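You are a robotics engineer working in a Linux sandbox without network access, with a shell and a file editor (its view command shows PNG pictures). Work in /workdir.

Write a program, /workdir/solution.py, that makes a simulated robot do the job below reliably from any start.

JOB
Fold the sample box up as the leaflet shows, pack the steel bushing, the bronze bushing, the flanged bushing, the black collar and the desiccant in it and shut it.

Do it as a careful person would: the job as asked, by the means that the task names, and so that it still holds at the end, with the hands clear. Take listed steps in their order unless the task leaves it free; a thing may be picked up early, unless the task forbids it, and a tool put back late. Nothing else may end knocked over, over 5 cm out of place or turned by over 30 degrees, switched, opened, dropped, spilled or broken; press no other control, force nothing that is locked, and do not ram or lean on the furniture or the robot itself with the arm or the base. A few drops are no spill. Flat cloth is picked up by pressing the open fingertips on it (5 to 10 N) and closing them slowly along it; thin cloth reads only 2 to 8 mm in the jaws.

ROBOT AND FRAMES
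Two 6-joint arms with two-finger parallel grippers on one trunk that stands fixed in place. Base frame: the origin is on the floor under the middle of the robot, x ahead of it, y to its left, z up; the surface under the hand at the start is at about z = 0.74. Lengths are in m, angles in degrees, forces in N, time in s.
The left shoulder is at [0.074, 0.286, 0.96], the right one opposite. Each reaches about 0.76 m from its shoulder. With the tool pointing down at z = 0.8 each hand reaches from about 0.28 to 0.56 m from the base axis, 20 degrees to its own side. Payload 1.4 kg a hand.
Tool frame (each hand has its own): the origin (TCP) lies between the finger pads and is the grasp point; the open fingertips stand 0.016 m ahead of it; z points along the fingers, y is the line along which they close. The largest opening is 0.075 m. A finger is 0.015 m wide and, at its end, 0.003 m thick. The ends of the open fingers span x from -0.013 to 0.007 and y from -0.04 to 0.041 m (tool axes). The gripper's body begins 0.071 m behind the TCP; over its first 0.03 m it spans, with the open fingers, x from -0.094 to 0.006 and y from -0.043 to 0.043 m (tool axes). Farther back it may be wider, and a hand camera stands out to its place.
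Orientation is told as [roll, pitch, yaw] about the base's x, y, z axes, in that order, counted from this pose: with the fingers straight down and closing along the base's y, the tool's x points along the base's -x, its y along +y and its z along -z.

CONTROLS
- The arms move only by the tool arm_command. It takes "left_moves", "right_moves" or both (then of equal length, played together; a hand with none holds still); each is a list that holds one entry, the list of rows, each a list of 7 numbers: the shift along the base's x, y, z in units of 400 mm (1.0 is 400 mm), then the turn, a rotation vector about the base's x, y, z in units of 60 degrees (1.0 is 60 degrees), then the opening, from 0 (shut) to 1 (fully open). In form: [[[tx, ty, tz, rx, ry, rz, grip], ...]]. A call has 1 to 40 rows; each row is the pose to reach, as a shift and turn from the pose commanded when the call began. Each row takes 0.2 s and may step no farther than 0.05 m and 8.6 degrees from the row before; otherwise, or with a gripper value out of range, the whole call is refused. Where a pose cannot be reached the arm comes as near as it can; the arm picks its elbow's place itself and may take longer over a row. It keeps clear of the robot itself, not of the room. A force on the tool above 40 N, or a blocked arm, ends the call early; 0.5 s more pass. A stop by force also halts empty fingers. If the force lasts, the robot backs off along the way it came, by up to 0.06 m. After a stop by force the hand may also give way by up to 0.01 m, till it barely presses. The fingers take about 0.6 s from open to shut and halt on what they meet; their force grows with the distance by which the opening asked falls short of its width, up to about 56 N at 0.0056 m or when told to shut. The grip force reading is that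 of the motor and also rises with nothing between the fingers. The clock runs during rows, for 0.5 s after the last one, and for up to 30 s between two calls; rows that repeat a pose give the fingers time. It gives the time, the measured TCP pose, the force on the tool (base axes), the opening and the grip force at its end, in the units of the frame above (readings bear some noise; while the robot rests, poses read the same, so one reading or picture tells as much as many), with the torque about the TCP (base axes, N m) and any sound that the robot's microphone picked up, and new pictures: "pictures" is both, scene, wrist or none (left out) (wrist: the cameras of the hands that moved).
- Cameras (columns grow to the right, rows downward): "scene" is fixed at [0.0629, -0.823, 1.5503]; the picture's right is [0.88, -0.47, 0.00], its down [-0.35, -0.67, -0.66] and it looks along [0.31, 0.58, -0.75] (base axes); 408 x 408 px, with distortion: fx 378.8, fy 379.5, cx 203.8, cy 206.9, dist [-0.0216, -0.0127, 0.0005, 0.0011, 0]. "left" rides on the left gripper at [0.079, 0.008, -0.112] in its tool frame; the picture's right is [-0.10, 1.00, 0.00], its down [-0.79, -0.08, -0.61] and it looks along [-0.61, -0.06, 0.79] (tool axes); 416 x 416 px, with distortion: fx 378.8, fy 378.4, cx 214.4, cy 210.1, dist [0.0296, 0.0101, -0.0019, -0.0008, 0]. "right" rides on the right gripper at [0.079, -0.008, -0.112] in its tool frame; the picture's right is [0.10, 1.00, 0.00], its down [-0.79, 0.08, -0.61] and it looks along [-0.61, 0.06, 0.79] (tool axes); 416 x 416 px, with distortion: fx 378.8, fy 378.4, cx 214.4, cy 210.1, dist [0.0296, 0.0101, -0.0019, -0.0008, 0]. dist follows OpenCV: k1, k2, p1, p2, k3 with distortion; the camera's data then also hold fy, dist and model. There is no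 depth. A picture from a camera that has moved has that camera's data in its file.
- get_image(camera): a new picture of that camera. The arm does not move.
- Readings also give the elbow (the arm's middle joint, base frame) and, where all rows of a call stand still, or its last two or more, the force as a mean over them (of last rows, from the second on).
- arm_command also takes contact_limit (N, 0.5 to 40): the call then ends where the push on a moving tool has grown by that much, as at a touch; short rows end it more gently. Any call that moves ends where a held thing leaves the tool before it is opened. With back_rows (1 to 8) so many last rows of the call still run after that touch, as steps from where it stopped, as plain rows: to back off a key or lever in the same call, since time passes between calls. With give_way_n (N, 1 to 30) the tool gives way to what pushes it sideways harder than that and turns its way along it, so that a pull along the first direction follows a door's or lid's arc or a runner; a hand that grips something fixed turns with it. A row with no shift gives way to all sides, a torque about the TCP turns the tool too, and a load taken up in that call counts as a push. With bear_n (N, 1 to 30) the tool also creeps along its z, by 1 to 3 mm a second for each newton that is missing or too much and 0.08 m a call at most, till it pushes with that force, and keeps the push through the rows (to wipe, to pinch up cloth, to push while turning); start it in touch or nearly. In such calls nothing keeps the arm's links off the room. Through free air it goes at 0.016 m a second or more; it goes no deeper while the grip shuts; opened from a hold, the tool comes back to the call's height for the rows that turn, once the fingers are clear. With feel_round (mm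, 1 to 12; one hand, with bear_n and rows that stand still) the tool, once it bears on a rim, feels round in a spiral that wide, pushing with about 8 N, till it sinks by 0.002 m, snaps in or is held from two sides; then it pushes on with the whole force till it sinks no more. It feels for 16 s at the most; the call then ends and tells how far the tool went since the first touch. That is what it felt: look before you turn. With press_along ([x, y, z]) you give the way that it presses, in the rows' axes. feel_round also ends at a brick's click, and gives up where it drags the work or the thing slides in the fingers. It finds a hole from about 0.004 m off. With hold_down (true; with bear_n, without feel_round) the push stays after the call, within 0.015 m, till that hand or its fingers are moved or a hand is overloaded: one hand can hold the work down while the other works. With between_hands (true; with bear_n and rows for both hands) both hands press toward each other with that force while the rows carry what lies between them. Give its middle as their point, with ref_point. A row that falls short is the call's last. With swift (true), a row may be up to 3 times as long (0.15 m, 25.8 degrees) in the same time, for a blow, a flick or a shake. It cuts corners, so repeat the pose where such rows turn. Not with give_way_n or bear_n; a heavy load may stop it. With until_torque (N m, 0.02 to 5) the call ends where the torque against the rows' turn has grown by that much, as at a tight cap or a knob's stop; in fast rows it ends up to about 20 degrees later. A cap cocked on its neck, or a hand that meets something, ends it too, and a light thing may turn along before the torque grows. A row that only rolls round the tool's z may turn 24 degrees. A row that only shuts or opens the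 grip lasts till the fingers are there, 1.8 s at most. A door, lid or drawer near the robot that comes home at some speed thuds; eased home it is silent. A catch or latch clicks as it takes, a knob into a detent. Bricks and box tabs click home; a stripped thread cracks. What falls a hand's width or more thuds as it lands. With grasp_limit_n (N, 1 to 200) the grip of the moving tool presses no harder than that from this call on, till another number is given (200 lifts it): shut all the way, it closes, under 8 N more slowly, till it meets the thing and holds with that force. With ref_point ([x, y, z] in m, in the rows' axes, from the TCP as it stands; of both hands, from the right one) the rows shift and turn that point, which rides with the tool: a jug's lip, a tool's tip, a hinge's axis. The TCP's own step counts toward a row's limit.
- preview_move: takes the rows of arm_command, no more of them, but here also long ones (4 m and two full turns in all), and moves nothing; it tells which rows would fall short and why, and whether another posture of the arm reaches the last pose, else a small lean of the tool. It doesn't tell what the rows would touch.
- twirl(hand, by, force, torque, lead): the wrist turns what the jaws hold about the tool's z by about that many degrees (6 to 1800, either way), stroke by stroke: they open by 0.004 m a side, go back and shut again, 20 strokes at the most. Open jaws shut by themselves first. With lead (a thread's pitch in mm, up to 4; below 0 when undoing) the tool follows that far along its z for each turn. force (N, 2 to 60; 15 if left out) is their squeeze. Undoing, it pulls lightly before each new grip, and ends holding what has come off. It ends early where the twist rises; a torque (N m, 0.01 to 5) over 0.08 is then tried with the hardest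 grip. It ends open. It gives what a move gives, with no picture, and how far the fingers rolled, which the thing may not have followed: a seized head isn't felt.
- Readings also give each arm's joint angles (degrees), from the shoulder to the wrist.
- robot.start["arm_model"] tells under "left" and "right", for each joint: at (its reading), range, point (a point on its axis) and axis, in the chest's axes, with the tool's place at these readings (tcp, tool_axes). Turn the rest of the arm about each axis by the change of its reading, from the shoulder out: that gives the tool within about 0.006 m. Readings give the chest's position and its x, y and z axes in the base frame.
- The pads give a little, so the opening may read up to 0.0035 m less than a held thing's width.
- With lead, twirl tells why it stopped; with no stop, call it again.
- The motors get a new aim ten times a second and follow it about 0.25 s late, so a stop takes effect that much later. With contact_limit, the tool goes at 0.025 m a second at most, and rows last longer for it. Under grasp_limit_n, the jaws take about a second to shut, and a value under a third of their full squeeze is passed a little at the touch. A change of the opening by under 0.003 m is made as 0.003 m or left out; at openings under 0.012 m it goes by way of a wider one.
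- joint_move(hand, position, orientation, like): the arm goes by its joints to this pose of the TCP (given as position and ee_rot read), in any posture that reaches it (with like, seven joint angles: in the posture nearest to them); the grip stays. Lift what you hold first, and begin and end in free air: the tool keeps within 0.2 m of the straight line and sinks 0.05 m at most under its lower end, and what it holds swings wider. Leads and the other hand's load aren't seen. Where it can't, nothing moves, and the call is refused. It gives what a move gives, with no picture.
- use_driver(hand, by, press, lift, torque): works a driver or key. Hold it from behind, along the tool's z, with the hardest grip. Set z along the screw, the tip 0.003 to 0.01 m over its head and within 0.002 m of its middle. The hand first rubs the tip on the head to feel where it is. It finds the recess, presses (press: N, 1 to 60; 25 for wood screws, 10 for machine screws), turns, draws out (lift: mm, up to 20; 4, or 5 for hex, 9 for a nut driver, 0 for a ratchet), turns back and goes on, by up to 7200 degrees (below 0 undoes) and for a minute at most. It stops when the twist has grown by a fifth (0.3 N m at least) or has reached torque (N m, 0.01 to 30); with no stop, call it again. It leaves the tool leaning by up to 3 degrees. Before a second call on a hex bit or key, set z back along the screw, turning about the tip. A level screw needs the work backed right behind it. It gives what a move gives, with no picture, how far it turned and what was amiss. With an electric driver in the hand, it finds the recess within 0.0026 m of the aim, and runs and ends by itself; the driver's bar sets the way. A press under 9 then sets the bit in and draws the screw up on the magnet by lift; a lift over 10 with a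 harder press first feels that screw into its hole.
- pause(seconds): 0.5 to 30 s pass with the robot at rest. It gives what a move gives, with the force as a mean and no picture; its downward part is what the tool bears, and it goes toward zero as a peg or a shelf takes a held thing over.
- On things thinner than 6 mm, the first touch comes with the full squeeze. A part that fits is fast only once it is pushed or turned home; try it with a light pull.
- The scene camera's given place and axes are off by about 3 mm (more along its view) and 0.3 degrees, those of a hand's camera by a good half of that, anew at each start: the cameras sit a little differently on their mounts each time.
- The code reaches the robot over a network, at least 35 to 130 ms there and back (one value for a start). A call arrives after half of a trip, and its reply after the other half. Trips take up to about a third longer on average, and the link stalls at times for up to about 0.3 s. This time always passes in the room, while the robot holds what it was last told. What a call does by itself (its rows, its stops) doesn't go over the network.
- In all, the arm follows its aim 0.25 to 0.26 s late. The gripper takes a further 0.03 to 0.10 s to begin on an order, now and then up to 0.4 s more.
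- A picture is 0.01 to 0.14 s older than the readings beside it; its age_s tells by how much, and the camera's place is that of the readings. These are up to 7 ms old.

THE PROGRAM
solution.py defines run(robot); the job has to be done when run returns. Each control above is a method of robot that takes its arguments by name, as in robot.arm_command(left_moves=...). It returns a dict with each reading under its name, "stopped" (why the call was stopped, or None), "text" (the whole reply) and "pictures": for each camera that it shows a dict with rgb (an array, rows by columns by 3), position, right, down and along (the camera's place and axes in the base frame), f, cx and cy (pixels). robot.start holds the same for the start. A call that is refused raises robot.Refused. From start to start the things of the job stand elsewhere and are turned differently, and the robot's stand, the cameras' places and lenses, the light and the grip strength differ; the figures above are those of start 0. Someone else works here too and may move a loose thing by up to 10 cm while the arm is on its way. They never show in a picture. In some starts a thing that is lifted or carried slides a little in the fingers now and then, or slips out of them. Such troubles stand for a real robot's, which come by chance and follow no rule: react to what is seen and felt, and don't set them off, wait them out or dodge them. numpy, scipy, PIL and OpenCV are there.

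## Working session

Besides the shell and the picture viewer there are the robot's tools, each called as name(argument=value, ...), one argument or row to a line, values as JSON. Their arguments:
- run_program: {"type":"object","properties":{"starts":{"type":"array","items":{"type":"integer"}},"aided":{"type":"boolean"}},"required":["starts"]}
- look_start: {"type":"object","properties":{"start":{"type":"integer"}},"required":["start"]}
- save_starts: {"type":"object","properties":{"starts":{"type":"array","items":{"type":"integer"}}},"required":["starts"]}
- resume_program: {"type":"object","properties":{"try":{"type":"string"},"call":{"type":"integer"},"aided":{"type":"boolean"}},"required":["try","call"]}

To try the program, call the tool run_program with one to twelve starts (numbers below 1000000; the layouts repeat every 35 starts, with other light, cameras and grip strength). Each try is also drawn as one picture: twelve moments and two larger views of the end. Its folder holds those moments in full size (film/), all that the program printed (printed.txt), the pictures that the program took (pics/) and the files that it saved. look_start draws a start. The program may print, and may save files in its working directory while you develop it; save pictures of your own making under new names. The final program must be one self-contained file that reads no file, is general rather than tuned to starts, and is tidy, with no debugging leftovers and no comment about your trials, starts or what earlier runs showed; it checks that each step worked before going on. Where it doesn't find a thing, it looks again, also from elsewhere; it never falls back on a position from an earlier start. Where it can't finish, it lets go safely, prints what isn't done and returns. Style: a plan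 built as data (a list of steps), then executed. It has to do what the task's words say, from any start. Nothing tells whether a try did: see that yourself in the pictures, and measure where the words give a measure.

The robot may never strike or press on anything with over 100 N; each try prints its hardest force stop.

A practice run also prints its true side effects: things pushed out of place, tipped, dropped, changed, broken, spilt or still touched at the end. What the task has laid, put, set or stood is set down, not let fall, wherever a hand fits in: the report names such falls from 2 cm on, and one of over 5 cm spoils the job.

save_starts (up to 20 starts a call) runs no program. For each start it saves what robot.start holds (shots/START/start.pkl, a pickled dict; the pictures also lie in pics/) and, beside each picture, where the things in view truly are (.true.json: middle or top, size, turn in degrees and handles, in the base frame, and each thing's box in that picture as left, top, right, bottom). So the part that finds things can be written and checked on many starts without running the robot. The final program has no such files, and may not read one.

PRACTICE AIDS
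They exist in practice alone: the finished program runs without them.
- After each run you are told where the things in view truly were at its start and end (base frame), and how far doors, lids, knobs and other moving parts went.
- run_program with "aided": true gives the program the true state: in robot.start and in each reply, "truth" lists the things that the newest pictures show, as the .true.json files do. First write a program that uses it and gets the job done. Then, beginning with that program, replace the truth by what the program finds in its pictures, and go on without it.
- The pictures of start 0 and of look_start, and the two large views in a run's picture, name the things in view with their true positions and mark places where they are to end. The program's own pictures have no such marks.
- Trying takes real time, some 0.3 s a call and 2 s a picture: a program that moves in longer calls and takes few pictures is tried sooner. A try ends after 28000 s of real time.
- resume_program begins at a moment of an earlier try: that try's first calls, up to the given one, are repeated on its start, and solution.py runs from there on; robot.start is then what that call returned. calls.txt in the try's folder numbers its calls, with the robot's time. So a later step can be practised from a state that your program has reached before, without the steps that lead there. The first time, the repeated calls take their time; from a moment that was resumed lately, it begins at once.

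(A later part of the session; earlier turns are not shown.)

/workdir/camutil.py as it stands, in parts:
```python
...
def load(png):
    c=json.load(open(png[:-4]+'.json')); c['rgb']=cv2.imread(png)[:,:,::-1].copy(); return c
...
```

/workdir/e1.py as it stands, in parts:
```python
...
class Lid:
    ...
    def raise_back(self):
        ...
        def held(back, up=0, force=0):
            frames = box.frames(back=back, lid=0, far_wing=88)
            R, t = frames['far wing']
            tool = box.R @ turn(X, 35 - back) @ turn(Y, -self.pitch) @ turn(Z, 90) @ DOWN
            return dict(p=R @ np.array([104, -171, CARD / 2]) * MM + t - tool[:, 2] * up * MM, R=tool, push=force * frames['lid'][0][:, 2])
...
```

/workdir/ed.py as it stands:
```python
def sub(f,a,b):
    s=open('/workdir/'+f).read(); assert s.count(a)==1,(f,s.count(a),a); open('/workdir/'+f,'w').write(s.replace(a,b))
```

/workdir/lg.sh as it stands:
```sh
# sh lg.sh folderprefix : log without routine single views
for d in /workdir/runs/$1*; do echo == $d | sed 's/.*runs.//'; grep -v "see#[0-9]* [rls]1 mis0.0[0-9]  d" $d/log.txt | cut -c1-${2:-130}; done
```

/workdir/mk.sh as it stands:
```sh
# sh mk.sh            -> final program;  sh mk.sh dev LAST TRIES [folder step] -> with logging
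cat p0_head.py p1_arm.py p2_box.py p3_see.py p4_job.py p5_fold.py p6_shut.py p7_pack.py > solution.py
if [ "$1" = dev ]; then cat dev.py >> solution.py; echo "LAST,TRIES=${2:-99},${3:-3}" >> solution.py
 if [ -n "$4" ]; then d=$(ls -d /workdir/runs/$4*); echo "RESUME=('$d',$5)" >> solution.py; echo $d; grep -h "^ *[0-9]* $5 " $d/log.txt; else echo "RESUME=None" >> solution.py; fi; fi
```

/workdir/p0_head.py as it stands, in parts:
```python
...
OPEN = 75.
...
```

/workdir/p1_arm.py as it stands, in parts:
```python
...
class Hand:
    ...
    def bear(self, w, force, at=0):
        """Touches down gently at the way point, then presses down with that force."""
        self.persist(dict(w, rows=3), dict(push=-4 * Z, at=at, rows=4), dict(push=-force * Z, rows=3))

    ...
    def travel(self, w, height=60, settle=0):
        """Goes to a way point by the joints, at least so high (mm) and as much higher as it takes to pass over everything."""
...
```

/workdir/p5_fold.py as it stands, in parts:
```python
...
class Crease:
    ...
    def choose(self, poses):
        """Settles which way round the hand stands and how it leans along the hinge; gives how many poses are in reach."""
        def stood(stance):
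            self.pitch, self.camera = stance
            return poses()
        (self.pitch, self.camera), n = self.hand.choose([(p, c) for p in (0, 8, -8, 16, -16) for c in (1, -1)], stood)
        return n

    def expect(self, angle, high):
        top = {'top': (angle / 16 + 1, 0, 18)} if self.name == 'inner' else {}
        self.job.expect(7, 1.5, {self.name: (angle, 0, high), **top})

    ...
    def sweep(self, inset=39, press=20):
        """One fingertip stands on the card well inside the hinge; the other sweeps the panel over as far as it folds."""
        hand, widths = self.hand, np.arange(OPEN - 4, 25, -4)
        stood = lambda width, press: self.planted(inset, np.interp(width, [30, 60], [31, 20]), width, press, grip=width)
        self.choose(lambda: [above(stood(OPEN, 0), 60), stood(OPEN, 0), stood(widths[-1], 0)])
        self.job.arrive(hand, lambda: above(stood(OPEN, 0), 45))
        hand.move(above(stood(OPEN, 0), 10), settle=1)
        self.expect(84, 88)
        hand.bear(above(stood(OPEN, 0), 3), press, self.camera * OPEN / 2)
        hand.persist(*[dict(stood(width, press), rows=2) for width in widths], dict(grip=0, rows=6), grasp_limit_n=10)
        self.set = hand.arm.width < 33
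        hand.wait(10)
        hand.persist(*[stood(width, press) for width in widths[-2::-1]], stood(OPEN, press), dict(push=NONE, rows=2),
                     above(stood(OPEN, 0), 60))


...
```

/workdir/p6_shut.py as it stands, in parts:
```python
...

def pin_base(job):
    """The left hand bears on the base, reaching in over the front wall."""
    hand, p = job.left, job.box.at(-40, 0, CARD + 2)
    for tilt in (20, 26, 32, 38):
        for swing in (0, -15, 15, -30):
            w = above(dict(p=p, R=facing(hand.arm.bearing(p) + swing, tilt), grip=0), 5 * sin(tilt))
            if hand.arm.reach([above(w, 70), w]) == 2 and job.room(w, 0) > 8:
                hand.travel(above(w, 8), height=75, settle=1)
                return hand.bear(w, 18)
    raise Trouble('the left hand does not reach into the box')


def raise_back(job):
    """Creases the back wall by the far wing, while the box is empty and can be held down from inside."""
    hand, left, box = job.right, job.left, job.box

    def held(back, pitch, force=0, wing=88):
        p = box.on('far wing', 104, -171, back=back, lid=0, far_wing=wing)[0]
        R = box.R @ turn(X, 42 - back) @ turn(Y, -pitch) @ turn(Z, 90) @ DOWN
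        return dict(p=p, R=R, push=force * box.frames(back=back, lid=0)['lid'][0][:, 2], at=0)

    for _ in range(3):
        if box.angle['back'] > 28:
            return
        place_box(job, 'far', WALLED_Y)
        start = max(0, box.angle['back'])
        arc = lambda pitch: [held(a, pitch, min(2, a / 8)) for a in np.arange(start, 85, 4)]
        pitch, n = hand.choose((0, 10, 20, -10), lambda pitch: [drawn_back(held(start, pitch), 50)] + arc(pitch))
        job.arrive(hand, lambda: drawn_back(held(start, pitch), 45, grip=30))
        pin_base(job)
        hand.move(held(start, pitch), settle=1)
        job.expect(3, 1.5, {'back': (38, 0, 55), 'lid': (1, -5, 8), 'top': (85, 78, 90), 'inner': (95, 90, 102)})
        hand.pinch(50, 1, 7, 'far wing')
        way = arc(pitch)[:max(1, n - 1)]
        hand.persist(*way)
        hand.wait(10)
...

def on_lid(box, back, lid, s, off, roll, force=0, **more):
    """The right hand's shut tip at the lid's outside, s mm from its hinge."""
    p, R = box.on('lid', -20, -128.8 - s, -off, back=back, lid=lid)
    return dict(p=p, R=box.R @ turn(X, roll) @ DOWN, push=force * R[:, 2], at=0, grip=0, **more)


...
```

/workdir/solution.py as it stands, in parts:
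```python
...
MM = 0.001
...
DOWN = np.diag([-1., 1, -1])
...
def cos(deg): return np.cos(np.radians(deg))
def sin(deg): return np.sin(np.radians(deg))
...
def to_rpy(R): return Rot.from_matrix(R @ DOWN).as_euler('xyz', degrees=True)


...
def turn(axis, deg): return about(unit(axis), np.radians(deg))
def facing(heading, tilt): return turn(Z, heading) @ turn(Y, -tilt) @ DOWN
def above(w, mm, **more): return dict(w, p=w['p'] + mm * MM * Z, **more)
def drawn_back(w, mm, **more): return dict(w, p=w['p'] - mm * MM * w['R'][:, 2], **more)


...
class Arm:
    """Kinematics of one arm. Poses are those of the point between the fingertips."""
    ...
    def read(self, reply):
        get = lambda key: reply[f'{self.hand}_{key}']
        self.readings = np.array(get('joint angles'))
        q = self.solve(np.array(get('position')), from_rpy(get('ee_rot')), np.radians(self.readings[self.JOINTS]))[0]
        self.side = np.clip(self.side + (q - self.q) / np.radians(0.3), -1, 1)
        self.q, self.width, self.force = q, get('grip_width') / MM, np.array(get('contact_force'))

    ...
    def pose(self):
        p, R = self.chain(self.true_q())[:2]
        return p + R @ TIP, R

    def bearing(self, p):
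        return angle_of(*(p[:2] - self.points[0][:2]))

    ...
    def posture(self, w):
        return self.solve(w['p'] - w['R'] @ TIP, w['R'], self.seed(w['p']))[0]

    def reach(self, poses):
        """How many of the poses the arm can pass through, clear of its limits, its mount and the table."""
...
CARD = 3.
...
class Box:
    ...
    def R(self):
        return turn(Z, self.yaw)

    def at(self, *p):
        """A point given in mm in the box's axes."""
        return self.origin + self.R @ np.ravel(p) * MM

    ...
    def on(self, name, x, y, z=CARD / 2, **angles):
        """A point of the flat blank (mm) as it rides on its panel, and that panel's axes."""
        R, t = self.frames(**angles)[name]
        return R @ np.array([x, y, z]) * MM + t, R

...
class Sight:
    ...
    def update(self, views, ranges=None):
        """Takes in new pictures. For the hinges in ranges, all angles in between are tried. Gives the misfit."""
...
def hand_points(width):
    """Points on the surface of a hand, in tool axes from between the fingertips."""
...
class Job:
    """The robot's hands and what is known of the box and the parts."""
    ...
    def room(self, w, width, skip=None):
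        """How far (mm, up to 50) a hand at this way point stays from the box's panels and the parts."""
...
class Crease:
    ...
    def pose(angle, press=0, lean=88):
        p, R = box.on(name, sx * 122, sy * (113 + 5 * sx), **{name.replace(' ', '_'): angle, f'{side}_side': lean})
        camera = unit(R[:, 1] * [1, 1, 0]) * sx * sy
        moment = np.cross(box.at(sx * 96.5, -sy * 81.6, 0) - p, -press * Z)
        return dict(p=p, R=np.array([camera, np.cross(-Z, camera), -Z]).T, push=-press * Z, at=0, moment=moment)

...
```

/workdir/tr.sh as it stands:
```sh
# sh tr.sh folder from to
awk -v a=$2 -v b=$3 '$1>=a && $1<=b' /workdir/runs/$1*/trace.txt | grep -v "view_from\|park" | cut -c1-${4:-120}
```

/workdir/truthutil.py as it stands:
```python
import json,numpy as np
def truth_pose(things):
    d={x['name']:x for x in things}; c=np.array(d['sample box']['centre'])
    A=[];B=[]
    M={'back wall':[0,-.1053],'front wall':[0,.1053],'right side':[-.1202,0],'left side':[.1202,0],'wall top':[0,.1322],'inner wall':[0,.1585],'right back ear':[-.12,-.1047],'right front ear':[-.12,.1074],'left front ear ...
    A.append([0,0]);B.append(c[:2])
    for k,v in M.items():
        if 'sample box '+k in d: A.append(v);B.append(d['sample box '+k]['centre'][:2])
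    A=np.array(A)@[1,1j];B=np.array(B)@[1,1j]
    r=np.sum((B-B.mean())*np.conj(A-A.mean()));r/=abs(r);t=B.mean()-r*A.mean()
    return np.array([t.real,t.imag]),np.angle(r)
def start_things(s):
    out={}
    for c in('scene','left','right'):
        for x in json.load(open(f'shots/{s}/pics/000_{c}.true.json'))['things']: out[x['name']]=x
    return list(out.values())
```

```bash
cd /workdir; grep -A14 "18 raise the back" runs/086_start22/log.txt | cut -c1-220; sh tr.sh 086_start22 714 735 150
```

```text
1881 18 raise the back wall call 714 
1893   see#84 r1 mis0.01  d-7,-4,-0.3
1915   cut ['f', 'raise_back', 'persist'] stopped in row 21 (right hand): the arm was blocked (hand on the other arm); the commanded pose is now the measured one
1918   cut ['f', 'raise_back', 'persist'] stopped in row 5 (right hand): the arm was blocked (hand on the other arm); the commanded pose is now the measured one
1919   TROUBLE stopped in row 5 (right hand): the arm was blocked (hand on the other arm); the commanded pose is now the measured one
1920   cut ['attempt', 'let_go', 'persist'] row 2 (row 2: the arm would meet the other arm; short by 0.01 m and 2.0 degrees)
1923   cut ['attempt', 'let_go', 'persist'] row 1 (row 1: the arm would meet the other arm; short by 0.025 m and 2.0 degrees)
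1923   cut ['attempt', 'let_go', 'persist'] row 1 (row 1: the arm would meet the other arm; short by 0.038 m and 3.0 degrees)
1926   cut ['attempt', 'let_go', 'persist'] row 2 (row 2: the arm would meet the other arm; short by 0.006 m and 0.0 degrees)
1927   cut ['attempt', 'let_go', 'persist'] row 1 (row 1: the arm would meet the other arm; short by 0.016 m and 3.0 degrees)
1928   cut ['let_go', 'park', 'travel'] row 1 (row 1: the arm would meet the other arm; short by 0.007 m and 0.0 degrees)
1950   see#85 r3 mis0.01  d-6,-6,-0.3 at 394,-216,-1 top=85~3/83? in=95~3/96 bk=15~1/14 lid=-2~2/-2?
1956   see#86 r1 mis0.01  d-5,-5,-0.4
2009   see#87 r2 mis0.02  d-4,-4,-0.1 at 394,-215,0 top=85~3/83? in=95~3/96 bk=37~1/40 lid=1~2/-1 fbe=81~2/84
2011 19 pack the steel bushing call 773 
715 1891 r arrive:912/travel:284 [  75 -205   64] w31.7 g0 [0 0 2] |392 -227 -0.2 0| fr=89 top=88 in=92 fl=86 ns=89 nfe=90 nbe=80 nw=81 fs=89 ffe=90 f
716 1892 r arrive:912/travel:284 [  77 -206   64] w31.7 g0 [0 1 3] |392 -227 -0.2 0| fr=89 top=88 in=92 fl=86 ns=89 nfe=90 nbe=80 nw=81 fs=89 ffe=90 f
717 1893 r arrive:912/travel:284 [  78 -205   65] w31.7 g0 [-1  1  0] |392 -227 -0.2 0| fr=89 top=88 in=92 fl=86 ns=89 nfe=90 nbe=80 nw=81 fs=89 ffe=9
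719 1894 r raise_back:1372/arrive:918 [  78 -205   65] w31.7 g0 [ 2 -2  0] |392 -227 -0.2 0| fr=89 top=88 in=92 fl=86 ns=89 nfe=90 nbe=80 nw=81 fs=89 
720 1902 l pin_base:1351/travel:284 [-29  -8  32] w0.7 g0 [ 1 -1  2] |392 -227 -0.1 0| fr=89 top=88 in=92 fl=86 ns=89 nfe=90 nbe=80 nw=81 fs=89 ffe=90
721 1903 l pin_base:1351/travel:284 [-27  -5  33] w0.7 g0 [-1  1 -2] |392 -227 -0.1 0| fr=89 top=88 in=92 fl=86 ns=89 nfe=90 nbe=80 nw=81 fs=89 ffe=90
722 1905 l pin_base:1352/bear:253 [-29  -4  24] w0.7 g0 [-1  2 13] |392 -227 0.1 0| fr=89 top=88 in=92 fl=86 ns=89 nfe=90 nbe=80 nw=81 fs=89 ffe=90 fb
723 1907 r raise_back:1374 [  95 -175   29] w31.0 g0 [ 1 -1  3] |392 -227 0.1 0| fr=89 top=88 in=92 fl=86 ns=89 nfe=90 nbe=80 nw=81 fs=89 ffe=90 fbe=8
724 1908 r raise_back:1374 [  94 -176   29] w31.0 g0 [-1  0  0] |392 -227 0.1 0| fr=89 top=88 in=92 fl=86 ns=89 nfe=90 nbe=80 nw=81 fs=89 ffe=90 fbe=8
725 1910 r pinch:308/jaws:303 [  93 -178   28] w4.0 g50 [-3  0  0] |395 -226 -0.7 0| fr=89 top=88 in=92 fl=86 ns=89 nfe=90 nbe=80 nw=81 fs=89 ffe=90 f
726 1910 r pinch:308/jaws:303 [  93 -179   28] w4.0 g50 [-4  0  1] |395 -226 -0.7 0| fr=89 top=88 in=92 fl=86 ns=89 nfe=90 nbe=80 nw=81 fs=89 ffe=90 f
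727 1915 r raise_back:1378 [  93 -115   89] w2.9 g50 [  2 -17   2] |396 -227 -1.8 1| fr=89 top=83 in=96 bk=43 lid=11 fl=86 ns=89 nfe=90 nbe=85 nw=81 f
728 1917 l resume:227 [-28  -5  24] w0.4 g0 [-2  6 10] |395 -227 -2.2 0| fr=89 top=83 in=96 bk=46 lid=7 fl=86 ns=89 nfe=90 nbe=85 nw=81 fs=89 ffe=90 f
729 1918 r raise_back:1378 [  93 -118   95] w2.5 g50 [ 4 -4  4] |396 -225 -1.2 2| fr=89 top=83 in=96 bk=46 lid=5 fl=86 ns=89 nfe=90 nbe=85 nw=81 fs=89
730 1920 l resume:227 [-28  -3  27] w0.7 g0 [ 3 -4 10] |396 -225 -1.4 2| fr=89 top=83 in=96 bk=46 lid=5 fl=86 ns=89 nfe=90 nbe=85 nw=81 fs=89 ffe=90 f
731 1921 l let_go:961 [-30  -5  30] w16.6 g0 [ 1 -3  4] |397 -224 -1.7 2| fr=89 top=83 in=96 bk=46 lid=4 fl=86 ns=89 nfe=90 nbe=85 nw=81 fs=89 ffe=90 
732 1922 l let_go:961 [-29  -4  29] w16.6 g0 [-5  7  4] |397 -223 -1.8 2| fr=89 top=83 in=96 bk=45 lid=5 fl=86 ns=89 nfe=90 nbe=85 nw=81 fs=89 ffe=90 
733 1923 l let_go:962 [-29  -4  29] w16.6 g0 [-6  6  6] |397 -223 -1.8 2| fr=89 top=83 in=96 bk=45 lid=5 fl=86 ns=89 nfe=90 nbe=85 nw=81 fs=89 ffe=90 
734 1924 l let_go:962 [-29  -4  29] w16.6 g0 [-6  7  4] |397 -223 -1.8 2| fr=89 top=83 in=96 bk=45 lid=5 fl=86 ns=89 nfe=90 nbe=85 nw=81 fs=89 ffe=90 
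735 1925 r let_go:961 [  93 -114   95] w18.0 g0 [1 0 0] |397 -222 -1.8 0| fr=89 top=83 in=96 bk=14 lid=-2 fl=86 ns=89 nfe=90 nbe=82 nw=81 fs=89 ffe=90
```

```bash
cd /workdir; cat > t24.py <<'E'
import pickle,glob,numpy as np,sys
exec(open('solution.py').read().split('# ================================================================ DEV ONLY')[0])
np.set_printoptions(precision=1,suppress=True,linewidth=200)
def cloud(p,R,w):
    pts=np.vstack([hand_points(w),MM*np.array([(35*cos(a),35*sin(a),-z) for a in range(0,360,45) for z in (130,160,190,220,250)])])
    return p+pts@R.T,pts
for f in ('086_start22','086_start18','086_start8'):
    d=glob.glob(f'runs/{f}*')[0]; start=pickle.load(open(d+'/start.pkl','rb')); J=pickle.load(open(d+'/joint.pkl','rb'))
    arms={h:Arm(start,h) for h in('left','right')}
    for n,st,D in J:
        if 'raise_back' in st and 'persist' in st or ('close_lid' in st or 'seat_tabs' in st):
            C={}
            for h,a in arms.items():
                a.offset=D[h]['offset']; a.q=D[h]['q']; a.side=D[h]['side']; C[h]=cloud(*a.pose(),3)
            dist=np.linalg.norm(C['left'][0][:,None]-C['right'][0],axis=2); i,j=np.unravel_index(dist.argmin(),dist.shape)
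            if dist.min()<0.07: print(f,n,st[0],st[1],'%.0f'%(dist.min()/MM),C['left'][1][i]/MM,C['right'][1][j]/MM,to_rpy(arms['left'].pose()[1]),to_rpy(arms['right'].pose()[1]))
E
python3 t24.py
```

```text
086_start22 471 seat_tabs travel 45 [-94.  -18.4 -87. ] [  6.  43. -87.] [ -1.2 -25.2   2. ] [ -0.5 -10.2  92.8]
086_start22 472 seat_tabs travel 42 [-94.  -18.4 -87. ] [  6.  43. -87.] [ -1.2 -25.2   2. ] [ 0.5 -9.5 92.6]
086_start22 473 lock_front seat_tabs 43 [-94.   30.7 -87. ] [-44.  43. -87.] [ -1.2 -25.2   2. ] [ 0.3 -9.6 92.1]
086_start22 474 lock_front seat_tabs 42 [-94.   30.7 -87. ] [-44.  43. -87.] [ -1.2 -25.2   2. ] [ 0.  -9.8 92.1]
086_start22 476 seat_tabs persist 41 [-94.  43. -87.] [-56.5  43.  -87. ] [ -1.2 -25.2   2. ] [ 0.2 -9.7 92.2]
086_start22 477 seat_tabs persist 40 [-94.    6.1 -87. ] [-19.  43. -87.] [ -1.4 -25.3   2.1] [ 0.2 -9.6 92.1]
086_start22 478 seat_tabs persist 40 [-94.    6.1 -87. ] [-19.  43. -87.] [ -1.2 -25.3   2. ] [ 0.2 -9.6 92.1]
086_start22 479 seat_tabs persist 38 [-94.   18.4 -87. ] [-31.5  43.  -87. ] [ -1.2 -25.3   2. ] [ 0.5 -9.4 92.2]
086_start22 480 seat_tabs persist 38 [-94.   -6.1 -87. ] [ -6.5  43.  -87. ] [ -1.  -25.2   2. ] [ 0.4 -9.1 92.2]
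086_start22 481 seat_tabs persist 38 [-94.   -6.1 -87. ] [ -6.5  43.  -87. ] [ -0.9 -25.1   1.9] [ 0.5 -9.  92.2]
086_start22 482 seat_tabs persist 37 [-94.    6.1 -87. ] [-19.  43. -87.] [ -0.9 -25.1   1.9] [ 0.8 -8.9 92.1]
086_start22 483 seat_tabs persist 37 [-94.    6.1 -87. ] [-19.  43. -87.] [ -0.9 -25.1   1.9] [ 0.8 -8.9 92.1]
086_start22 484 seat_tabs persist 37 [-94.   18.4 -87. ] [-31.5  43.  -87. ] [ -1.  -25.1   2. ] [ 0.8 -8.8 92.1]
086_start22 485 seat_tabs persist 37 [-94.    6.1 -87. ] [-19.  43. -87.] [ -0.7 -25.    1.8] [ 0.7 -8.8 92.1]
086_start22 486 f lock_front 37 [-94.    6.1 -87. ] [-19.  43. -87.] [ -0.7 -25.    1.9] [ 0.7 -8.7 92.1]
086_start22 487 seat_tabs persist 68 [ -94.  -43. -117.] [-94.  43. -87.] [ -0.6 -25.    1.8] [  0.6 -10.1  91.4]
086_start22 489 seat_tabs persist 51 [-94. -43. -87.] [-94.  43. -87.] [ -0.3 -25.    2.1] [  0.8 -10.2  92.3]
086_start22 727 raise_back persist 10 [ -94.   43. -117.] [ -94.    30.7 -117. ] [ -8.8 -30.7 -54.3] [-10.9  22.4  91. ]
086_start22 729 raise_back persist 8 [-86.8  25.7 -78. ] [-94.  43. -87.] [ -6.8 -31.  -50.6] [-11.8  23.6  90.6]
086_start22 762 raise_back persist 28 [-94.  43. -87.] [ -6.5  43.  -87. ] [  0.5 -31.6 -60.6] [-0.5 51.3 87.5]
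086_start22 764 raise_back persist 28 [-94.  43. -87.] [-94.  43. -87.] [  0.6 -31.6 -60.6] [ 0.  11.  87.9]
086_start22 984 close_lid persist 69 [-19. -43. -87.] [6. 4. 0.] [-18.2 -19.8   5.4] [28.2  0.8 -3.8]
086_start22 985 close_lid persist 68 [-19. -43. -87.] [6. 4. 0.] [-17.1 -20.    5.1] [27.4  0.8 -4.9]
086_start22 986 close_lid persist 68 [-19. -43. -87.] [6. 4. 0.] [-17.  -20.1   5.2] [27.4  1.  -5.3]
086_start18 485 seat_tabs travel 45 [-94.  -18.4 -87. ] [  6.  43. -87.] [ -1.5 -25.   -0.9] [-0.6 -9.9 89.4]
086_start18 486 seat_tabs travel 42 [-94.  -18.4 -87. ] [  6.  43. -87.] [ -1.6 -25.   -0.9] [ 0.5 -9.6 89.2]
086_start18 487 lock_front seat_tabs 40 [-94.    6.1 -87. ] [-19.  43. -87.] [ -1.6 -25.   -0.9] [ 0.  -9.8 89.3]
086_start18 488 lock_front seat_tabs 40 [-94.    6.1 -87. ] [-19.  43. -87.] [ -1.6 -25.   -0.9] [ 0.1 -9.9 89.2]
086_start18 490 seat_tabs persist 40 [-94.   18.4 -87. ] [-31.5  43.  -87. ] [ -1.5 -25.   -0.9] [ 0.4 -9.9 88.8]
086_start18 491 seat_tabs persist 39 [-94.  -18.4 -87. ] [  6.  43. -87.] [ -1.2 -24.9  -1.1] [ 0.5 -9.8 88.8]
086_start18 492 seat_tabs persist 39 [-94.  -18.4 -87. ] [  6.  43. -87.] [ -1.2 -24.9  -1.1] [ 0.5 -9.8 88.8]
086_start18 493 seat_tabs persist 38 [-94.  -18.4 -87. ] [  6.  43. -87.] [ -1.2 -24.9  -1.1] [ 0.8 -9.6 88.7]
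086_start18 494 seat_tabs persist 37 [-94.  -18.4 -87. ] [  6.  43. -87.] [ -0.9 -25.1  -1.1] [ 0.8 -9.6 88.7]
086_start18 495 seat_tabs persist 37 [-94.  -18.4 -87. ] [  6.  43. -87.] [ -0.9 -25.2  -1. ] [ 0.8 -9.6 88.6]
086_start18 496 seat_tabs persist 37 [-94.  -18.4 -87. ] [  6.  43. -87.] [ -0.9 -25.2  -1. ] [ 0.9 -9.6 88.6]
086_start18 497 seat_tabs persist 38 [-94.  -18.4 -87. ] [  6.  43. -87.] [ -0.8 -25.1  -1.1] [ 0.9 -9.4 88.5]
086_start18 498 seat_tabs persist 37 [-94.  -18.4 -87. ] [  6.  43. -87.] [ -0.8 -25.1  -1.1] [ 1.  -9.2 88.5]
086_start18 499 seat_tabs persist 37 [-94.  -18.4 -87. ] [  6.  43. -87.] [ -0.8 -25.1  -1.1] [ 1.2 -9.2 88.5]
086_start18 500 seat_tabs persist 37 [-94.  -18.4 -87. ] [  6.  43. -87.] [ -0.8 -25.1  -1.1] [ 1.2 -9.1 88.5]
086_start18 501 seat_tabs persist 37 [-94.  -18.4 -87. ] [  6.  43. -87.] [ -0.7 -25.2  -1.1] [ 1.2 -9.1 88.5]
086_start18 502 f lock_front 36 [-94.  -18.4 -87. ] [  6.  43. -87.] [ -0.7 -25.2  -1.1] [ 1.2 -9.1 88.5]
086_start18 503 seat_tabs persist 69 [ -94.  -43. -117.] [-94.  43. -87.] [ -0.7 -25.2  -1.1] [  0.4 -10.   88. ]
086_start18 505 seat_tabs persist 56 [-94. -43. -87.] [-94.  43. -87.] [  0.4 -24.7  -1.4] [  0.3 -10.2  89. ]
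086_start18 770 raise_back persist 10 [ -94.   43. -117.] [  -6.5   43.  -117. ] [  0.2 -37.4 -60.4] [ -8.5  55.3 101. ]
086_start18 772 raise_back persist 20 [-94.   18.4 -87. ] [ -94.   43. -117.] [  0.4 -37.5 -60.4] [-16.2  14.4  93. ]
086_start18 978 close_lid persist 69 [-31.5 -43.  -87. ] [6. 4. 0.] [-17.5 -19.7   0.9] [28.2  1.2 -7.4]
086_start8 628 seat_tabs travel 50 [-94.  -18.4 -87. ] [  6.  43. -87.] [ -0.8 -24.7   0.2] [-0.  -9.8 90.5]
086_start8 629 seat_tabs travel 46 [-94.  -18.4 -87. ] [  6.  43. -87.] [ -0.8 -24.7   0.2] [ 0.4 -9.8 90.4]
086_start8 630 lock_front seat_tabs 45 [-94.  -18.4 -87. ] [  6.  43. -87.] [ -0.8 -24.6   0.1] [-0.1 -9.9 90.6]
086_start8 631 lock_front seat_tabs 45 [-94.  -18.4 -87. ] [  6.  43. -87.] [ -0.8 -24.7   0.1] [ -0.1 -10.   90.6]
086_start8 633 seat_tabs persist 43 [-94.  -18.4 -87. ] [  6.  43. -87.] [ -0.8 -24.7   0.1] [ 0.2 -9.8 90.6]
086_start8 634 seat_tabs persist 43 [-94.   -6.1 -87. ] [ -6.5  43.  -87. ] [ -1.1 -24.8   0.3] [ 0.2 -9.7 90.7]
086_start8 635 seat_tabs persist 43 [-94.   -6.1 -87. ] [ -6.5  43.  -87. ] [ -1.  -24.8   0.3] [ 0.2 -9.7 90.7]
086_start8 636 seat_tabs persist 41 [-94.    6.1 -87. ] [-19.  43. -87.] [ -1.  -24.8   0.3] [ 0.5 -9.5 90.7]
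086_start8 637 seat_tabs persist 40 [-94.    6.1 -87. ] [-19.  43. -87.] [ -0.8 -25.3   0.3] [ 0.4 -9.5 90.7]
086_start8 638 seat_tabs persist 40 [-94.    6.1 -87. ] [-19.  43. -87.] [ -0.8 -25.3   0.3] [ 0.4 -9.5 90.7]
086_start8 639 seat_tabs persist 39 [-94.   18.4 -87. ] [-31.5  43.  -87. ] [ -0.8 -25.3   0.3] [ 0.8 -9.3 90.6]
086_start8 640 seat_tabs persist 38 [-94.   18.4 -87. ] [-31.5  43.  -87. ] [ -0.7 -25.5   0.3] [ 0.9 -9.3 90.7]
086_start8 641 seat_tabs persist 39 [-94.   18.4 -87. ] [-31.5  43.  -87. ] [ -0.6 -25.5   0.2] [ 0.8 -9.3 90.7]
086_start8 642 seat_tabs persist 38 [-94.   18.4 -87. ] [-31.5  43.  -87. ] [ -0.6 -25.6   0.2] [ 0.8 -9.3 90.7]
086_start8 643 seat_tabs persist 37 [-94.   30.7 -87. ] [-44.  43. -87.] [ -0.5 -25.8   0.2] [ 0.6 -8.9 90.8]
086_start8 644 seat_tabs persist 37 [-94.  43. -87.] [-56.5  43.  -87. ] [ -0.6 -25.8   0.2] [ 0.7 -8.9 90.7]
086_start8 645 seat_tabs persist 37 [-94.  43. -87.] [-56.5  43.  -87. ] [ -0.5 -25.8   0.2] [ 0.9 -8.8 90.7]
086_start8 646 seat_tabs persist 36 [-94.  43. -87.] [-56.5  43.  -87. ] [ -0.5 -25.8   0.2] [ 0.9 -8.8 90.7]
086_start8 647 f lock_front 36 [-94.  43. -87.] [-56.5  43.  -87. ] [ -0.6 -25.8   0.3] [ 0.9 -8.7 90.8]
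086_start8 648 seat_tabs persist 64 [ -94.  -43. -117.] [-94.  43. -87.] [ -0.7 -25.8   0.4] [  0.2 -10.   89.1]
086_start8 649 seat_tabs persist 64 [ -94.  -43. -117.] [-94.  43. -87.] [ -0.7 -25.8   0.4] [  0.2 -10.3  90. ]
086_start8 650 seat_tabs persist 56 [-94. -43. -87.] [-94.  43. -87.] [  0.  -25.9   0.1] [  0.2 -10.3  90. ]
086_start8 911 raise_back persist 13 [-94.  43. -87.] [ -6.5  43.  -87. ] [ -0.6 -31.3 -60.5] [-3.2 54.4 95.1]
086_start8 913 raise_back persist 15 [-94.  43. -87.] [-94.  43. -87.] [ -0.9 -31.3 -60.5] [-7.7 12.7 90.3]
```

```bash
cd /workdir; python3 - <<'E'
from ed import sub
sub('p6_shut.py',"turn(X, 42 - back)","turn(X, 35 - back)")
sub('p6_shut.py',"np.arange(start, 85, 4)]\n        pitch","np.arange(start, 89, 4)]\n        pitch")
E
sh mk.sh dev 99 1; cat > t25.py <<'E'
import pickle,glob,numpy as np,sys
exec(open('solution.py').read().split('# ================================================================ DEV ONLY')[0])
np.set_printoptions(precision=1,suppress=True,linewidth=200)
class Rb: pass
def cloud(w,wd):
    pts=np.vstack([hand_points(wd),MM*np.array([(35*cos(a),35*sin(a),-z) for a in range(0,360,45) for z in (130,160,190,220,250)])])
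    return w['p']+pts@w['R'].T
d=glob.glob('runs/086_start22*')[0]; r=Rb(); r.start=pickle.load(open(d+'/start.pkl','rb')); job=Job(r)
S=pickle.load(open(d+'/state18.pkl','rb')); job.box.__dict__.update(S['box']); box=job.box
def held(back, pitch, force=0, wing=88):
    p = box.on('far wing', 104, -171, back=back, lid=0, far_wing=wing)[0]
    R = box.R @ turn(X, 35 - back) @ turn(Y, -pitch) @ turn(Z, 90) @ DOWN
    return dict(p=p, R=R)
arc=np.vstack([cloud(held(a,10),3) for a in range(0,89,11)])
from scipy.spatial import cKDTree
T=cKDTree(arc); hand=job.left
for spot in ((-25,-10),(-25,15)):
  p=box.at(*spot,CARD+2)
  for tilt in (20,26,32,38):
    row=[]
    for spin in (0,45,70,90,-45,-70,-90):
        w = above(dict(p=p, R=facing(hand.arm.bearing(p), tilt)@turn(Z,spin), grip=0), 5 * sin(tilt))
        row.append('%d:%d/%2.0f/%2.0f'%(spin,hand.arm.reach([above(w,70),w]),job.room(w,0),T.query(cloud(w,0))[0].min()/MM))
    print(spot,tilt,*row)
E
python3 t25.py
```

```text
(-25, -10) 20 0:0/39/ 4 45:0/33/33 70:0/20/18 90:0/13/ 4 -45:0/32/ 2 -70:0/31/ 3 -90:0/19/ 2
(-25, -10) 26 0:0/30/ 5 45:0/26/37 70:2/17/27 90:2/ 8/13 -45:0/23/ 1 -70:2/22/ 2 -90:2/13/ 3
(-25, -10) 32 0:2/22/ 7 45:2/18/42 70:2/14/33 90:2/ 3/19 -45:2/14/ 3 -70:2/13/ 4 -90:2/ 6/ 2
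(-25, -10) 38 0:2/16/12 45:2/11/46 70:2/ 8/38 90:2/ 1/28 -45:2/ 5/ 5 -70:2/ 4/ 4 -90:2/ 0/ 4
(-25, 15) 20 0:0/30/ 2 45:0/33/32 70:2/20/36 90:2/13/15 -45:0/22/ 3 -70:2/18/ 2 -90:2/ 5/ 4
(-25, 15) 26 0:2/24/ 4 45:2/25/34 70:2/16/44 90:2/ 8/26 -45:2/16/ 2 -70:2/13/ 2 -90:2/ 1/ 4
(-25, 15) 32 0:2/18/11 45:2/16/38 70:2/ 9/46 90:2/ 3/40 -45:2/10/ 2 -70:2/ 9/ 3 -90:2/ 0/ 5
(-25, 15) 38 0:2/12/ 8 45:2/ 7/42 70:2/ 2/50 90:2/ 0/48 -45:2/ 5/ 4 -70:2/ 3/ 4 -90:2/ 0/10
```

```bash
cd /workdir; python3 - <<'E'
from ed import sub
s=open('p6_shut.py').read()
a=s.index("def pin_base"); b=s.index("def raise_back")
s=s[:a]+'''def pin_base(job):
    """The left hand bears on the base, reaching in over the front wall with its body turned away from the right hand."""
    hand, p = job.left, job.box.at(-25, 5, CARD + 2)
    on = lambda tilt: above(dict(p=p, R=facing(hand.arm.bearing(p), tilt) @ turn(Z, 50), grip=0), 4 * sin(tilt))
    tilt = hand.choose((26, 30, 34, 38), lambda tilt: [above(on(tilt), 70), on(tilt)])[0]
    hand.travel(above(on(tilt), 8), height=75, settle=1)
    hand.bear(on(tilt), 18)


'''+s[b:]
open('p6_shut.py','w').write(s)
E
sh mk.sh dev 99 1 086_start18 15; python3 dry.py 0 18 22 8 2>&1 | tail -8
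```

```text
/workdir/runs/086_start18
1317 15 fold up the near wing call 516 
0 done t1374 n534 p74 cpu12
18 done t1478 n576 p81 cpu13
   reach (0, 1) 16 18
22 done t1461 n588 p81 cpu13
   carry black collar left 0 [0.52 0.12] True
   reach (0, 1) 16 18
   carry flanged bushing left 49 [ 0.46 -0.06] True
8 done t1491 n602 p83 cpu14
```

resume_program(
  try="086_start18",
  call=516,
  aided=true,
)

```text
start 18: the program ran to its end; ended at 1978 s after 239 calls; force stops 0; side effects: none; picture: runs/087_start18/film.png
truly, at the start (base frame, m): sample box middle [0.44, -0.05, 0.741], turned 172.0 degrees; steel bushing middle [0.452, 0.182, 0.75], turned -140.0 degrees; sample box inside top [0.439, -0.052, 0.743], turned 172.0 degrees; bronze bushing middle [0.378, 0.263, 0.75], turned -98.0 degrees; flanged bushing middle [0.555, 0.176, 0.75], turned 108.0 degrees; black collar middle [0.534, 0.37, 0.748], turned 83.0 degrees; desiccant middle [0.618, 0.286, 0.75], turned -32.0 degrees; sample box right side middle [0.321, -0.034, 0.741], turned to 0.0 degrees (shut 90.0, open 0.0); sample box right front ear middle [0.336, 0.073, 0.741], turned to -0.0 degrees (shut 90.0, open 0.0); sample box right back ear middle [0.306, -0.137, 0.741], turned to 0.0 degrees (shut 90.0, open 0.0); sample box inner wall middle [0.461, 0.107, 0.741], turned to 0.0 degrees (shut 90.0, open 0.0); sample box front wall middle [0.454, 0.054, 0.741], turned to -0.0 degrees (shut 90.0, open 0.0); sample box wall top middle [0.458, 0.081, 0.741], turned to -0.0 degrees (shut 90.0, open 0.0); sample box back wall middle [0.425, -0.154, 0.741], turned to -0.0 degrees (shut 90.0, open 0.0); sample box right lid wing middle [0.302, -0.241, 0.741], turned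 to 0.0 degrees (shut 90.0, open 0.0); sample box lid middle [0.411, -0.253, 0.741], turned to 0.0 degrees (shut 90.0, open 0.0)
truly, at the end (base frame, m): sample box middle [0.384, -0.223, 0.742], turned -178.0 degrees; steel bushing middle [0.452, 0.182, 0.75], turned -140.0 degrees; sample box inside top [0.384, -0.225, 0.743], turned -178.0 degrees; bronze bushing middle [0.378, 0.263, 0.75], turned -98.0 degrees; flanged bushing middle [0.555, 0.176, 0.75], turned 108.0 degrees; black collar middle [0.534, 0.37, 0.748], turned 83.0 degrees; desiccant middle [0.618, 0.286, 0.75], turned -32.0 degrees; sample box right lid wing middle [0.302, -0.434, 0.759], turned to 101.1 degrees (shut 90.0, open 0.0); sample box right back ear middle [0.316, -0.307, 0.765], turned to 80.5 degrees (shut 90.0, open 0.0); sample box lid middle [0.39, -0.428, 0.741], turned to 0.0 degrees (shut 90.0, open 0.0); sample box lid flap middle [0.393, -0.507, 0.761], turned to 82.2 degrees (shut 90.0, open 0.0); sample box back wall middle [0.387, -0.328, 0.742], turned to -0.0 degrees (shut 90.0, open 0.0); sample box left lid wing middle [0.484, -0.428, 0.76], turned to 85.7 degrees (shut 90.0, open 0.0); sample box right side middle [0.287, -0.226, 0.765], turned to 89.1 degrees (shut 90.0, open 0.0); sample box left side middle [0.481, -0.22, 0.765], turned to 89.1 degrees (shut 90.0, open 0.0); sample box wall top middle [0.382, -0.144, 0.789], turned to 87.6 degrees (shut 90.0, open 0.0)
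truly, parts that move: sample box right side turns from 90 (shut) to 0 (open) degrees: 0 at the start, 0 to 137.6 on the way, 89.1 at the end; sample box right front ear turns from 90 (shut) to 0 (open) degrees: -0 at the start, -4.4 to 138.6 on the way, 89.6 at the end; sample box right back ear turns from 90 (shut) to 0 (open) degrees: 0 at the start, -4.6 to 138.4 on the way, 80.5 at the end; sample box inner wall turns from 90 (shut) to 0 (open) degrees: 0 at the start, -0.1 to 131.7 on the way, 91.6 at the end; sample box front wall turns from 90 (shut) to 0 (open) degrees: -0 at the start, -1.8 to 90.6 on the way, 89.4 at the end; sample box wall top turns from 90 (shut) to 0 (open) degrees: -0 at the start, -0.1 to 90.2 on the way, 87.6 at the end; sample box back wall turns from 90 (shut) to 0 (open) degrees: -0 at the start, -1.1 to 0.8 on the way, -0 at the end; sample box right lid wing turns from 90 (shut) to 0 (open) degrees: 0 at the start, 0 to 169.3 on the way, 101.1 at the end
18: the right arm does not reach [ 0.5 -0.4  0.8]
FAILED 18 raise the back wall
t1978 cpu12 |384 -223 1.7 0| fr=89 top=88 in=92 fl=82 ns=89 nfe=90 nbe=80 nw=101 fs=89 ffe=90 fbe=82 fw=86
```

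```bash
cd /workdir; sh lg.sh 087_start18; grep "sweep" runs/087_start18/trace.txt | sed 's/|\([^|]*\)|/\1/; s/fr=.*nbe=[0-9]*//' | cut -c1-150
```

```text
087_start18
1318 15 fold up the near wing call 517 
1367   see#1 r2 mis0.01  d-3,-5,-0.6 at 387,-228,0 nw=14~2/16?
1428   see#3 r2 mis0.01  d-3,-5,-0.8 at 390,-230,0 nw=47~2/48? fbe=85~1/82
1440   cut ['fold_up', 'bend', 'persist'] stopped in row 11 (right hand): the held thing left the tool; the commanded pose is now 
1470   see#5 r2 mis0.01  d-6,-4,-1.0 at 380,-229,1 nw=85~1/82?
1496   see#7 r2 mis0.01  d-3,-2,-1.4 at 394,-225,1 fs=91~1/90 fbe=85~1/82
1542   see#9 r2 mis0.01  d-2,-5,-1.2 at 393,-226,0 nw=85~1/102? fbe=86~1/82
1544 16 fold up the flap call 600 
1596   see#11 r2 mis0.02  d-4,-5,-1.1 at 393,-224,0 fl=11~2/15?
1653   see#13 r2 mis0.02  d-3,-4,-0.6 at 393,-219,0 fl=42~2/49? fbe=85~1/82
1665   cut ['fold_up', 'bend', 'persist'] stopped in row 11 (right hand): the held thing left the tool; the commanded pose is now 
1704   see#15 r2 mis0.04  d-3,-7,-1.2 at 395,-217,1 fl=82~1/83 nw=86~1/102 fbe=85~1/82
1706 17 fold up the far wing call 657 
1740   see#17 r2 mis0.01  d-1,-2,-1.7 at 393,-218,1 nw=86~1/102 fbe=86~1/82 fw=3~1/4
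1774   see#19 r2 mis0.01  d0,-2,-1.7 at 391,-217,1 nw=86~1/102 fbe=86~2/82 fw=4~1/5
1809   see#21 r2 mis0.01  d0,-3,-1.6 at 388,-217,0 nw=86~1/101 fbe=86~2/82 fw=7~1/8
1864   see#23 r2 mis0.01  d0,-3,-1.4 at 386,-220,1 fbe=86~2/82 fw=8~1/8?
1920   see#25 r2 mis0.01  d-1,-2,-1.4 at 378,-221,1 fw=29~2/28?
1971   see#27 r2 mis0.01  d-1,-5,-0.9 at 384,-222,1 fw=86~1/86?
1973 18 raise the back wall call 754 
1973   reach 0 0 24
1973   TROUBLE the right arm does not reach [ 0.5 -0.4  0.8]
589 1506 r sweep:1192/arrive:918 [ -81 -218   76] w74.9 g0 [-4  4  1] 394 -226 1.2 0  nw=82 fs=90 ffe=90 fbe=82
590 1507 r sweep:1193 [ -83 -217   38] w74.9 g0 [0 1 2] 394 -226 1.2 0  nw=82 fs=90 ffe=90 fbe=82
591 1508 r sweep:1193 [ -80 -218   41] w74.9 g0 [ 0  1 -3] 394 -226 1.2 0  nw=82 fs=90 ffe=90 fbe=82
592 1511 r sweep:1195/bear:253 [ -79 -220   28] w74.5 g0 [ 0  0 20] 394 -226 1.2 0  nw=82 fs=90 ffe=90 fbe=82
593 1519 r sweep:1196 [ -50 -218   16] w7.8 g13 [-3  0 19] 393 -227 0.8 0  nw=169 fs=90 ffe=90 fbe=82
595 1533 r sweep:1199 [ -80 -222   90] w74.5 g0 [ 0  0 -2] 393 -227 0.8 0  nw=102 fs=89 ffe=90 fbe=82
```

```bash
cd /workdir; cat > t26.py <<'E'
import pickle,glob,numpy as np,sys
exec(open('solution.py').read().split('# ================================================================ DEV ONLY')[0])
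np.set_printoptions(precision=0,suppress=True,linewidth=200)
class Rb: pass
d=glob.glob('runs/087_start18*')[0]; r=Rb(); r.start=pickle.load(open(d+'/start.pkl','rb')); job=Job(r)
S=pickle.load(open(d+'/state18.pkl','rb')); job.box.__dict__.update(S['box']); box=job.box; arm=job.right.arm; arm.offset=S['arms']['right']['offset']
print(box.origin*1000,box.yaw,np.degrees(arm.range).T,np.degrees(arm.offset))
def held(back, pitch, r0,spin=90):
    p = box.on('far wing', 104, -171, back=back, lid=0, far_wing=88)[0]
    R = box.R @ turn(X, r0 - back) @ turn(Y, -pitch) @ turn(Z, spin) @ DOWN
    return dict(p=p, R=R)
for spin in (90,-90):
 for r0 in (35,28,20):
  for pitch in (0,10,20):
    way=[drawn_back(held(0,pitch,r0,spin),50)]+[held(a,pitch,r0,spin) for a in range(0,89,4)]
    print(spin,r0,pitch,arm.reach(way),*[np.degrees(arm.posture(way[k])) for k in (0,1,12,-1)])
E
python3 t26.py
```

```text
[ 383. -227.  740.] 0.725796568674832 [[-148.  -88.   17.  -88.    2. -118.]
 [ 173.  118.  175.   88.  178.  118.]] [-2.  0. -0.  1. -1.  3.]
90 35 0 0 [ -25.   56.   63.   78.   59. -118.] [ -22.   56.   72.   66.   58. -117.] [  1.  39.  89.  52.  99. -90.] [ 23.  63.  67.  77. 138. -56.]
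90 35 10 0 [ -27.   45.   84.   59.   54. -117.] [ -23.   48.   89.   48.   54. -112.] [  1.  31. 104.  35.  99. -91.] [ 24.  53.  86.  56. 142. -65.]
90 35 20 0 [ -29.   36.  102.   40.   50. -112.] [ -24.   41.  104.   29.   51. -106.] [  1.  25. 117.  18.  99. -93.] [ 25.  45. 103.  32. 146. -76.]
90 28 0 0 [ -22.   51.   70.   70.   64. -115.] [ -19.   53.   78.   60.   64. -112.] [  4.  41.  89.  51. 106. -87.] [ 24.  69.  61.  84. 143. -50.]
90 28 10 0 [ -24.   40.   90.   52.   60. -113.] [ -20.   44.   94.   42.   60. -109.] [  4.  32. 104.  34. 106. -89.] [ 25.  58.  81.  62. 148. -60.]
90 28 20 24 [ -26.   32.  107.   34.   57. -109.] [ -21.   38.  108.   24.   57. -104.] [  4.  26. 118.  16. 106. -92.] [ 26.  49. 100.  35. 152. -74.]
90 20 0 22 [ -18.   46.   77.   64.   71. -110.] [ -16.   49.   83.   54.   71. -108.] [  7.  43.  89.  51. 114. -83.] [ 24.  78.  51.  88. 148. -41.]
90 20 10 24 [ -20.   36.   96.   46.   68. -108.] [ -17.   41.   98.   36.   68. -105.] [  7.  35. 104.  33. 115. -87.] [ 26.  65.  75.  72. 154. -52.]
90 20 20 24 [ -21.   28.  112.   28.   65. -106.] [ -18.   35.  112.   19.   66. -102.] [  7.  29. 118.  15. 115. -92.] [ 27.  55.  96.  41. 159. -70.]
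-90 35 0 0 [-32.  75.  39.  88.  61.  51.] [-30.  72.  53.  74.  60.  55.] [-11.  39.  86.  53.  99.  78.] [ 16.  49.  75.  76. 140. 115.]
-90 35 10 24 [-35.  60.  68.  65.  56.  53.] [-31.  62.  73.  55.  55.  58.] [-12.  31. 101.  37.  97.  76.] [ 17.  39.  93.  54. 143. 104.]
-90 35 20 24 [-37.  51.  87.  46.  51.  57.] [-33.  56.  90.  36.  50.  62.] [-13.  24. 114.  20.  94.  74.] [ 17.  30. 110.  29. 145.  91.]
-90 28 0 23 [-30.  65.  52.  78.  66.  56.] [-28.  66.  61.  67.  66.  58.] [ -8.  38.  87.  52. 106.  81.] [ 18.  54.  70.  83. 146. 118.]
-90 28 10 24 [-33.  54.  76.  58.  61.  57.] [-30.  57.  80.  49.  61.  61.] [ -8.  30. 102.  35. 104.  78.] [ 19.  43.  89.  60. 150. 110.]
-90 28 20 24 [-35.  45.  94.  40.  56.  60.] [-31.  51.  95.  30.  56.  64.] [-10.  23. 116.  18. 101.  75.] [ 20.  33. 108.  32. 152.  93.]
-90 20 0 21 [-27.  58.  63.  69.  72.  60.] [-26.  60.  69.  60.  72.  62.] [ -4.  38.  89.  51. 114.  85.] [ 20.  62.  62.  88. 151. 118.]
-90 20 10 23 [-30.  47.  84.  51.  68.  61.] [-27.  52.  86.  42.  68.  64.] [ -5.  29. 104.  34. 113.  80.] [ 22.  50.  84.  70. 156. 118.]
-90 20 20 24 [-32.  39. 100.  33.  63.  62.] [-29.  46. 100.  25.  63.  66.] [ -6.  23. 117.  16. 110.  75.] [ 22.  38. 104.  37. 159.  98.]
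```

```bash
cd /workdir; python3 - <<'E'
from ed import sub
f='p6_shut.py'
s=open(f).read()
a=s.index("def raise_back"); b=s.index("def on_lid")
t=s[a:b]
t=t.replace("def held(back, pitch, force=0, wing=88):","def held(back, stance, force=0):").replace("far_wing=wing","far_wing=88").replace("turn(X, 35 - back) @ turn(Y, -pitch)","turn(X, stance[0] - back) @ turn(Y, -stance[1])")
t=t.replace("pitch, n = hand.choose((0, 10, 20, -10), lambda pitch:","stances = [(roll, pitch) for roll in (35, 28, 20, 12) for pitch in (0, 10, 20)]\n        pitch, n = hand.choose(stances, lambda pitch:")
t=t.replace("for pitch in (0, 10, 20)","for PITCH in (0, 10, 20)").replace("(roll, pitch)","(roll, PITCH)").replace("pitch","stance").replace("PITCH","pitch")
open(f,'w').write(s[:a]+t+s[b:]); print(t)
f='p5_fold.py'
sub(f,"np.arange(OPEN - 4, 25, -4)","np.arange(OPEN - 4, 22, -4)")
sub(f,"dict(grip=0, rows=6), grasp_limit_n=10)","dict(rows=4), grasp_limit_n=14)")
sub(f,"self.set = hand.arm.width < 33","self.set = hand.arm.width < 28")
sub(f,"self.expect(84, 88)\n        hand.bear(above(stood","self.expect(86, 95)\n        hand.bear(above(stood")
E
sed -i 's/turn(X, 35 - back)/turn(X, r0 - back)/; s/def held(back, pitch, force=0, wing=88)/def held(back, pitch, r0=20, wing=88)/; s/for spin in (0,45,70,90,-45,-70,-90)/for spin in (45,50,60,70)/; s/((-25,-10),(-25,15))/((-25,5),(-40,10))/; s/held(a,10)/held(a,20)/' t25.py; python3 t25.py
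```

```text
def raise_back(job):
    """Creases the back wall by the far wing, while the box is empty and can be held down from inside."""
    hand, left, box = job.right, job.left, job.box

    def held(back, stance, force=0):
        p = box.on('far wing', 104, -171, back=back, lid=0, far_wing=88)[0]
        R = box.R @ turn(X, stance[0] - back) @ turn(Y, -stance[1]) @ turn(Z, 90) @ DOWN
        return dict(p=p, R=R, push=force * box.frames(back=back, lid=0)['lid'][0][:, 2], at=0)

    for _ in range(3):
        if box.angle['back'] > 28:
            return
        place_box(job, 'far', WALLED_Y)
        start = max(0, box.angle['back'])
        arc = lambda stance: [held(a, stance, min(2, a / 8)) for a in np.arange(start, 89, 4)]
        stances = [(roll, pitch) for roll in (35, 28, 20, 12) for pitch in (0, 10, 20)]
        stance, n = hand.choose(stances, lambda stance: [drawn_back(held(start, stance), 50)] + arc(stance))
        job.arrive(hand, lambda: drawn_back(held(start, stance), 45, grip=30))
        pin_base(job)
        hand.move(held(start, stance), settle=1)
        job.expect(3, 1.5, {'back': (38, 0, 55), 'lid': (1, -5, 8), 'top': (85, 78, 90), 'inner': (95, 90, 102)})
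        hand.pinch(50, 1, 7, 'far wing')
        way = arc(stance)[:max(1, n - 1)]
        hand.persist(*way)
        hand.wait(10)
        hand.persist(*way[:12:-1], held(46, stance))
        hand.jaws(30)
        hand.move(drawn_back(held(46, stance), 45))
        home = unit((left.arm.points[0] - left.here()['p']) * [1, 1, 0])
        left.persist(dict(push=NONE, rows=2), dict(p=left.here()['p'] + 0.06 * Z + 0.03 * home),
                     dict(p=left.here()['p'] + 0.07 * Z + 0.17 * home))
        job.look(job.alone(hand))
    raise Trouble('the back wall does not stay up')



(-25, 5) 20 45:0/33/ 4 50:0/31/ 8 60:0/25/ 7 70:0/20/ 5
(-25, 5) 26 45:2/25/15 50:2/26/ 9 60:2/22/ 6 70:2/17/ 4
(-25, 5) 32 45:2/18/23 50:2/18/20 60:2/14/10 70:2/ 9/ 6
(-25, 5) 38 45:2/10/31 50:2/11/30 60:2/ 5/24 70:2/ 1/13
(-40, 10) 20 45:0/22/16 50:0/19/11 60:0/13/ 9 70:2/ 8/ 4
(-40, 10) 26 45:2/20/24 50:2/17/20 60:2/11/ 8 70:2/ 6/10
(-40, 10) 32 45:2/14/35 50:2/13/29 60:2/ 8/22 70:2/ 3/ 9
(-40, 10) 38 45:2/ 7/44 50:2/ 5/41 60:2/ 2/31 70:2/ 0/22
```

```bash
cd /workdir; python3 - <<'E'
from ed import sub
f='p6_shut.py'
sub(f,"job.box.at(-25, 5, CARD + 2)","job.box.at(-35, 8, CARD + 2)")
sub(f,"turn(Z, 50), grip=0)","turn(Z, 45), grip=0)")
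sub(f,"(26, 30, 34, 38)","(31, 35, 39)")
E
sh mk.sh dev 99 1 086_start18 15; python3 dry.py 0 18 22 8 2>&1 | tail -8
```

```text
/workdir/runs/086_start18
1317 15 fold up the near wing call 516 
0 done t1375 n534 p74 cpu10
18 done t1478 n576 p81 cpu11
   reach (0, 1) 16 18
22 done t1462 n588 p81 cpu11
   carry black collar left 0 [0.52 0.12] True
   reach (0, 1) 16 18
   carry flanged bushing left 49 [ 0.46 -0.06] True
8 done t1492 n602 p83 cpu12
```

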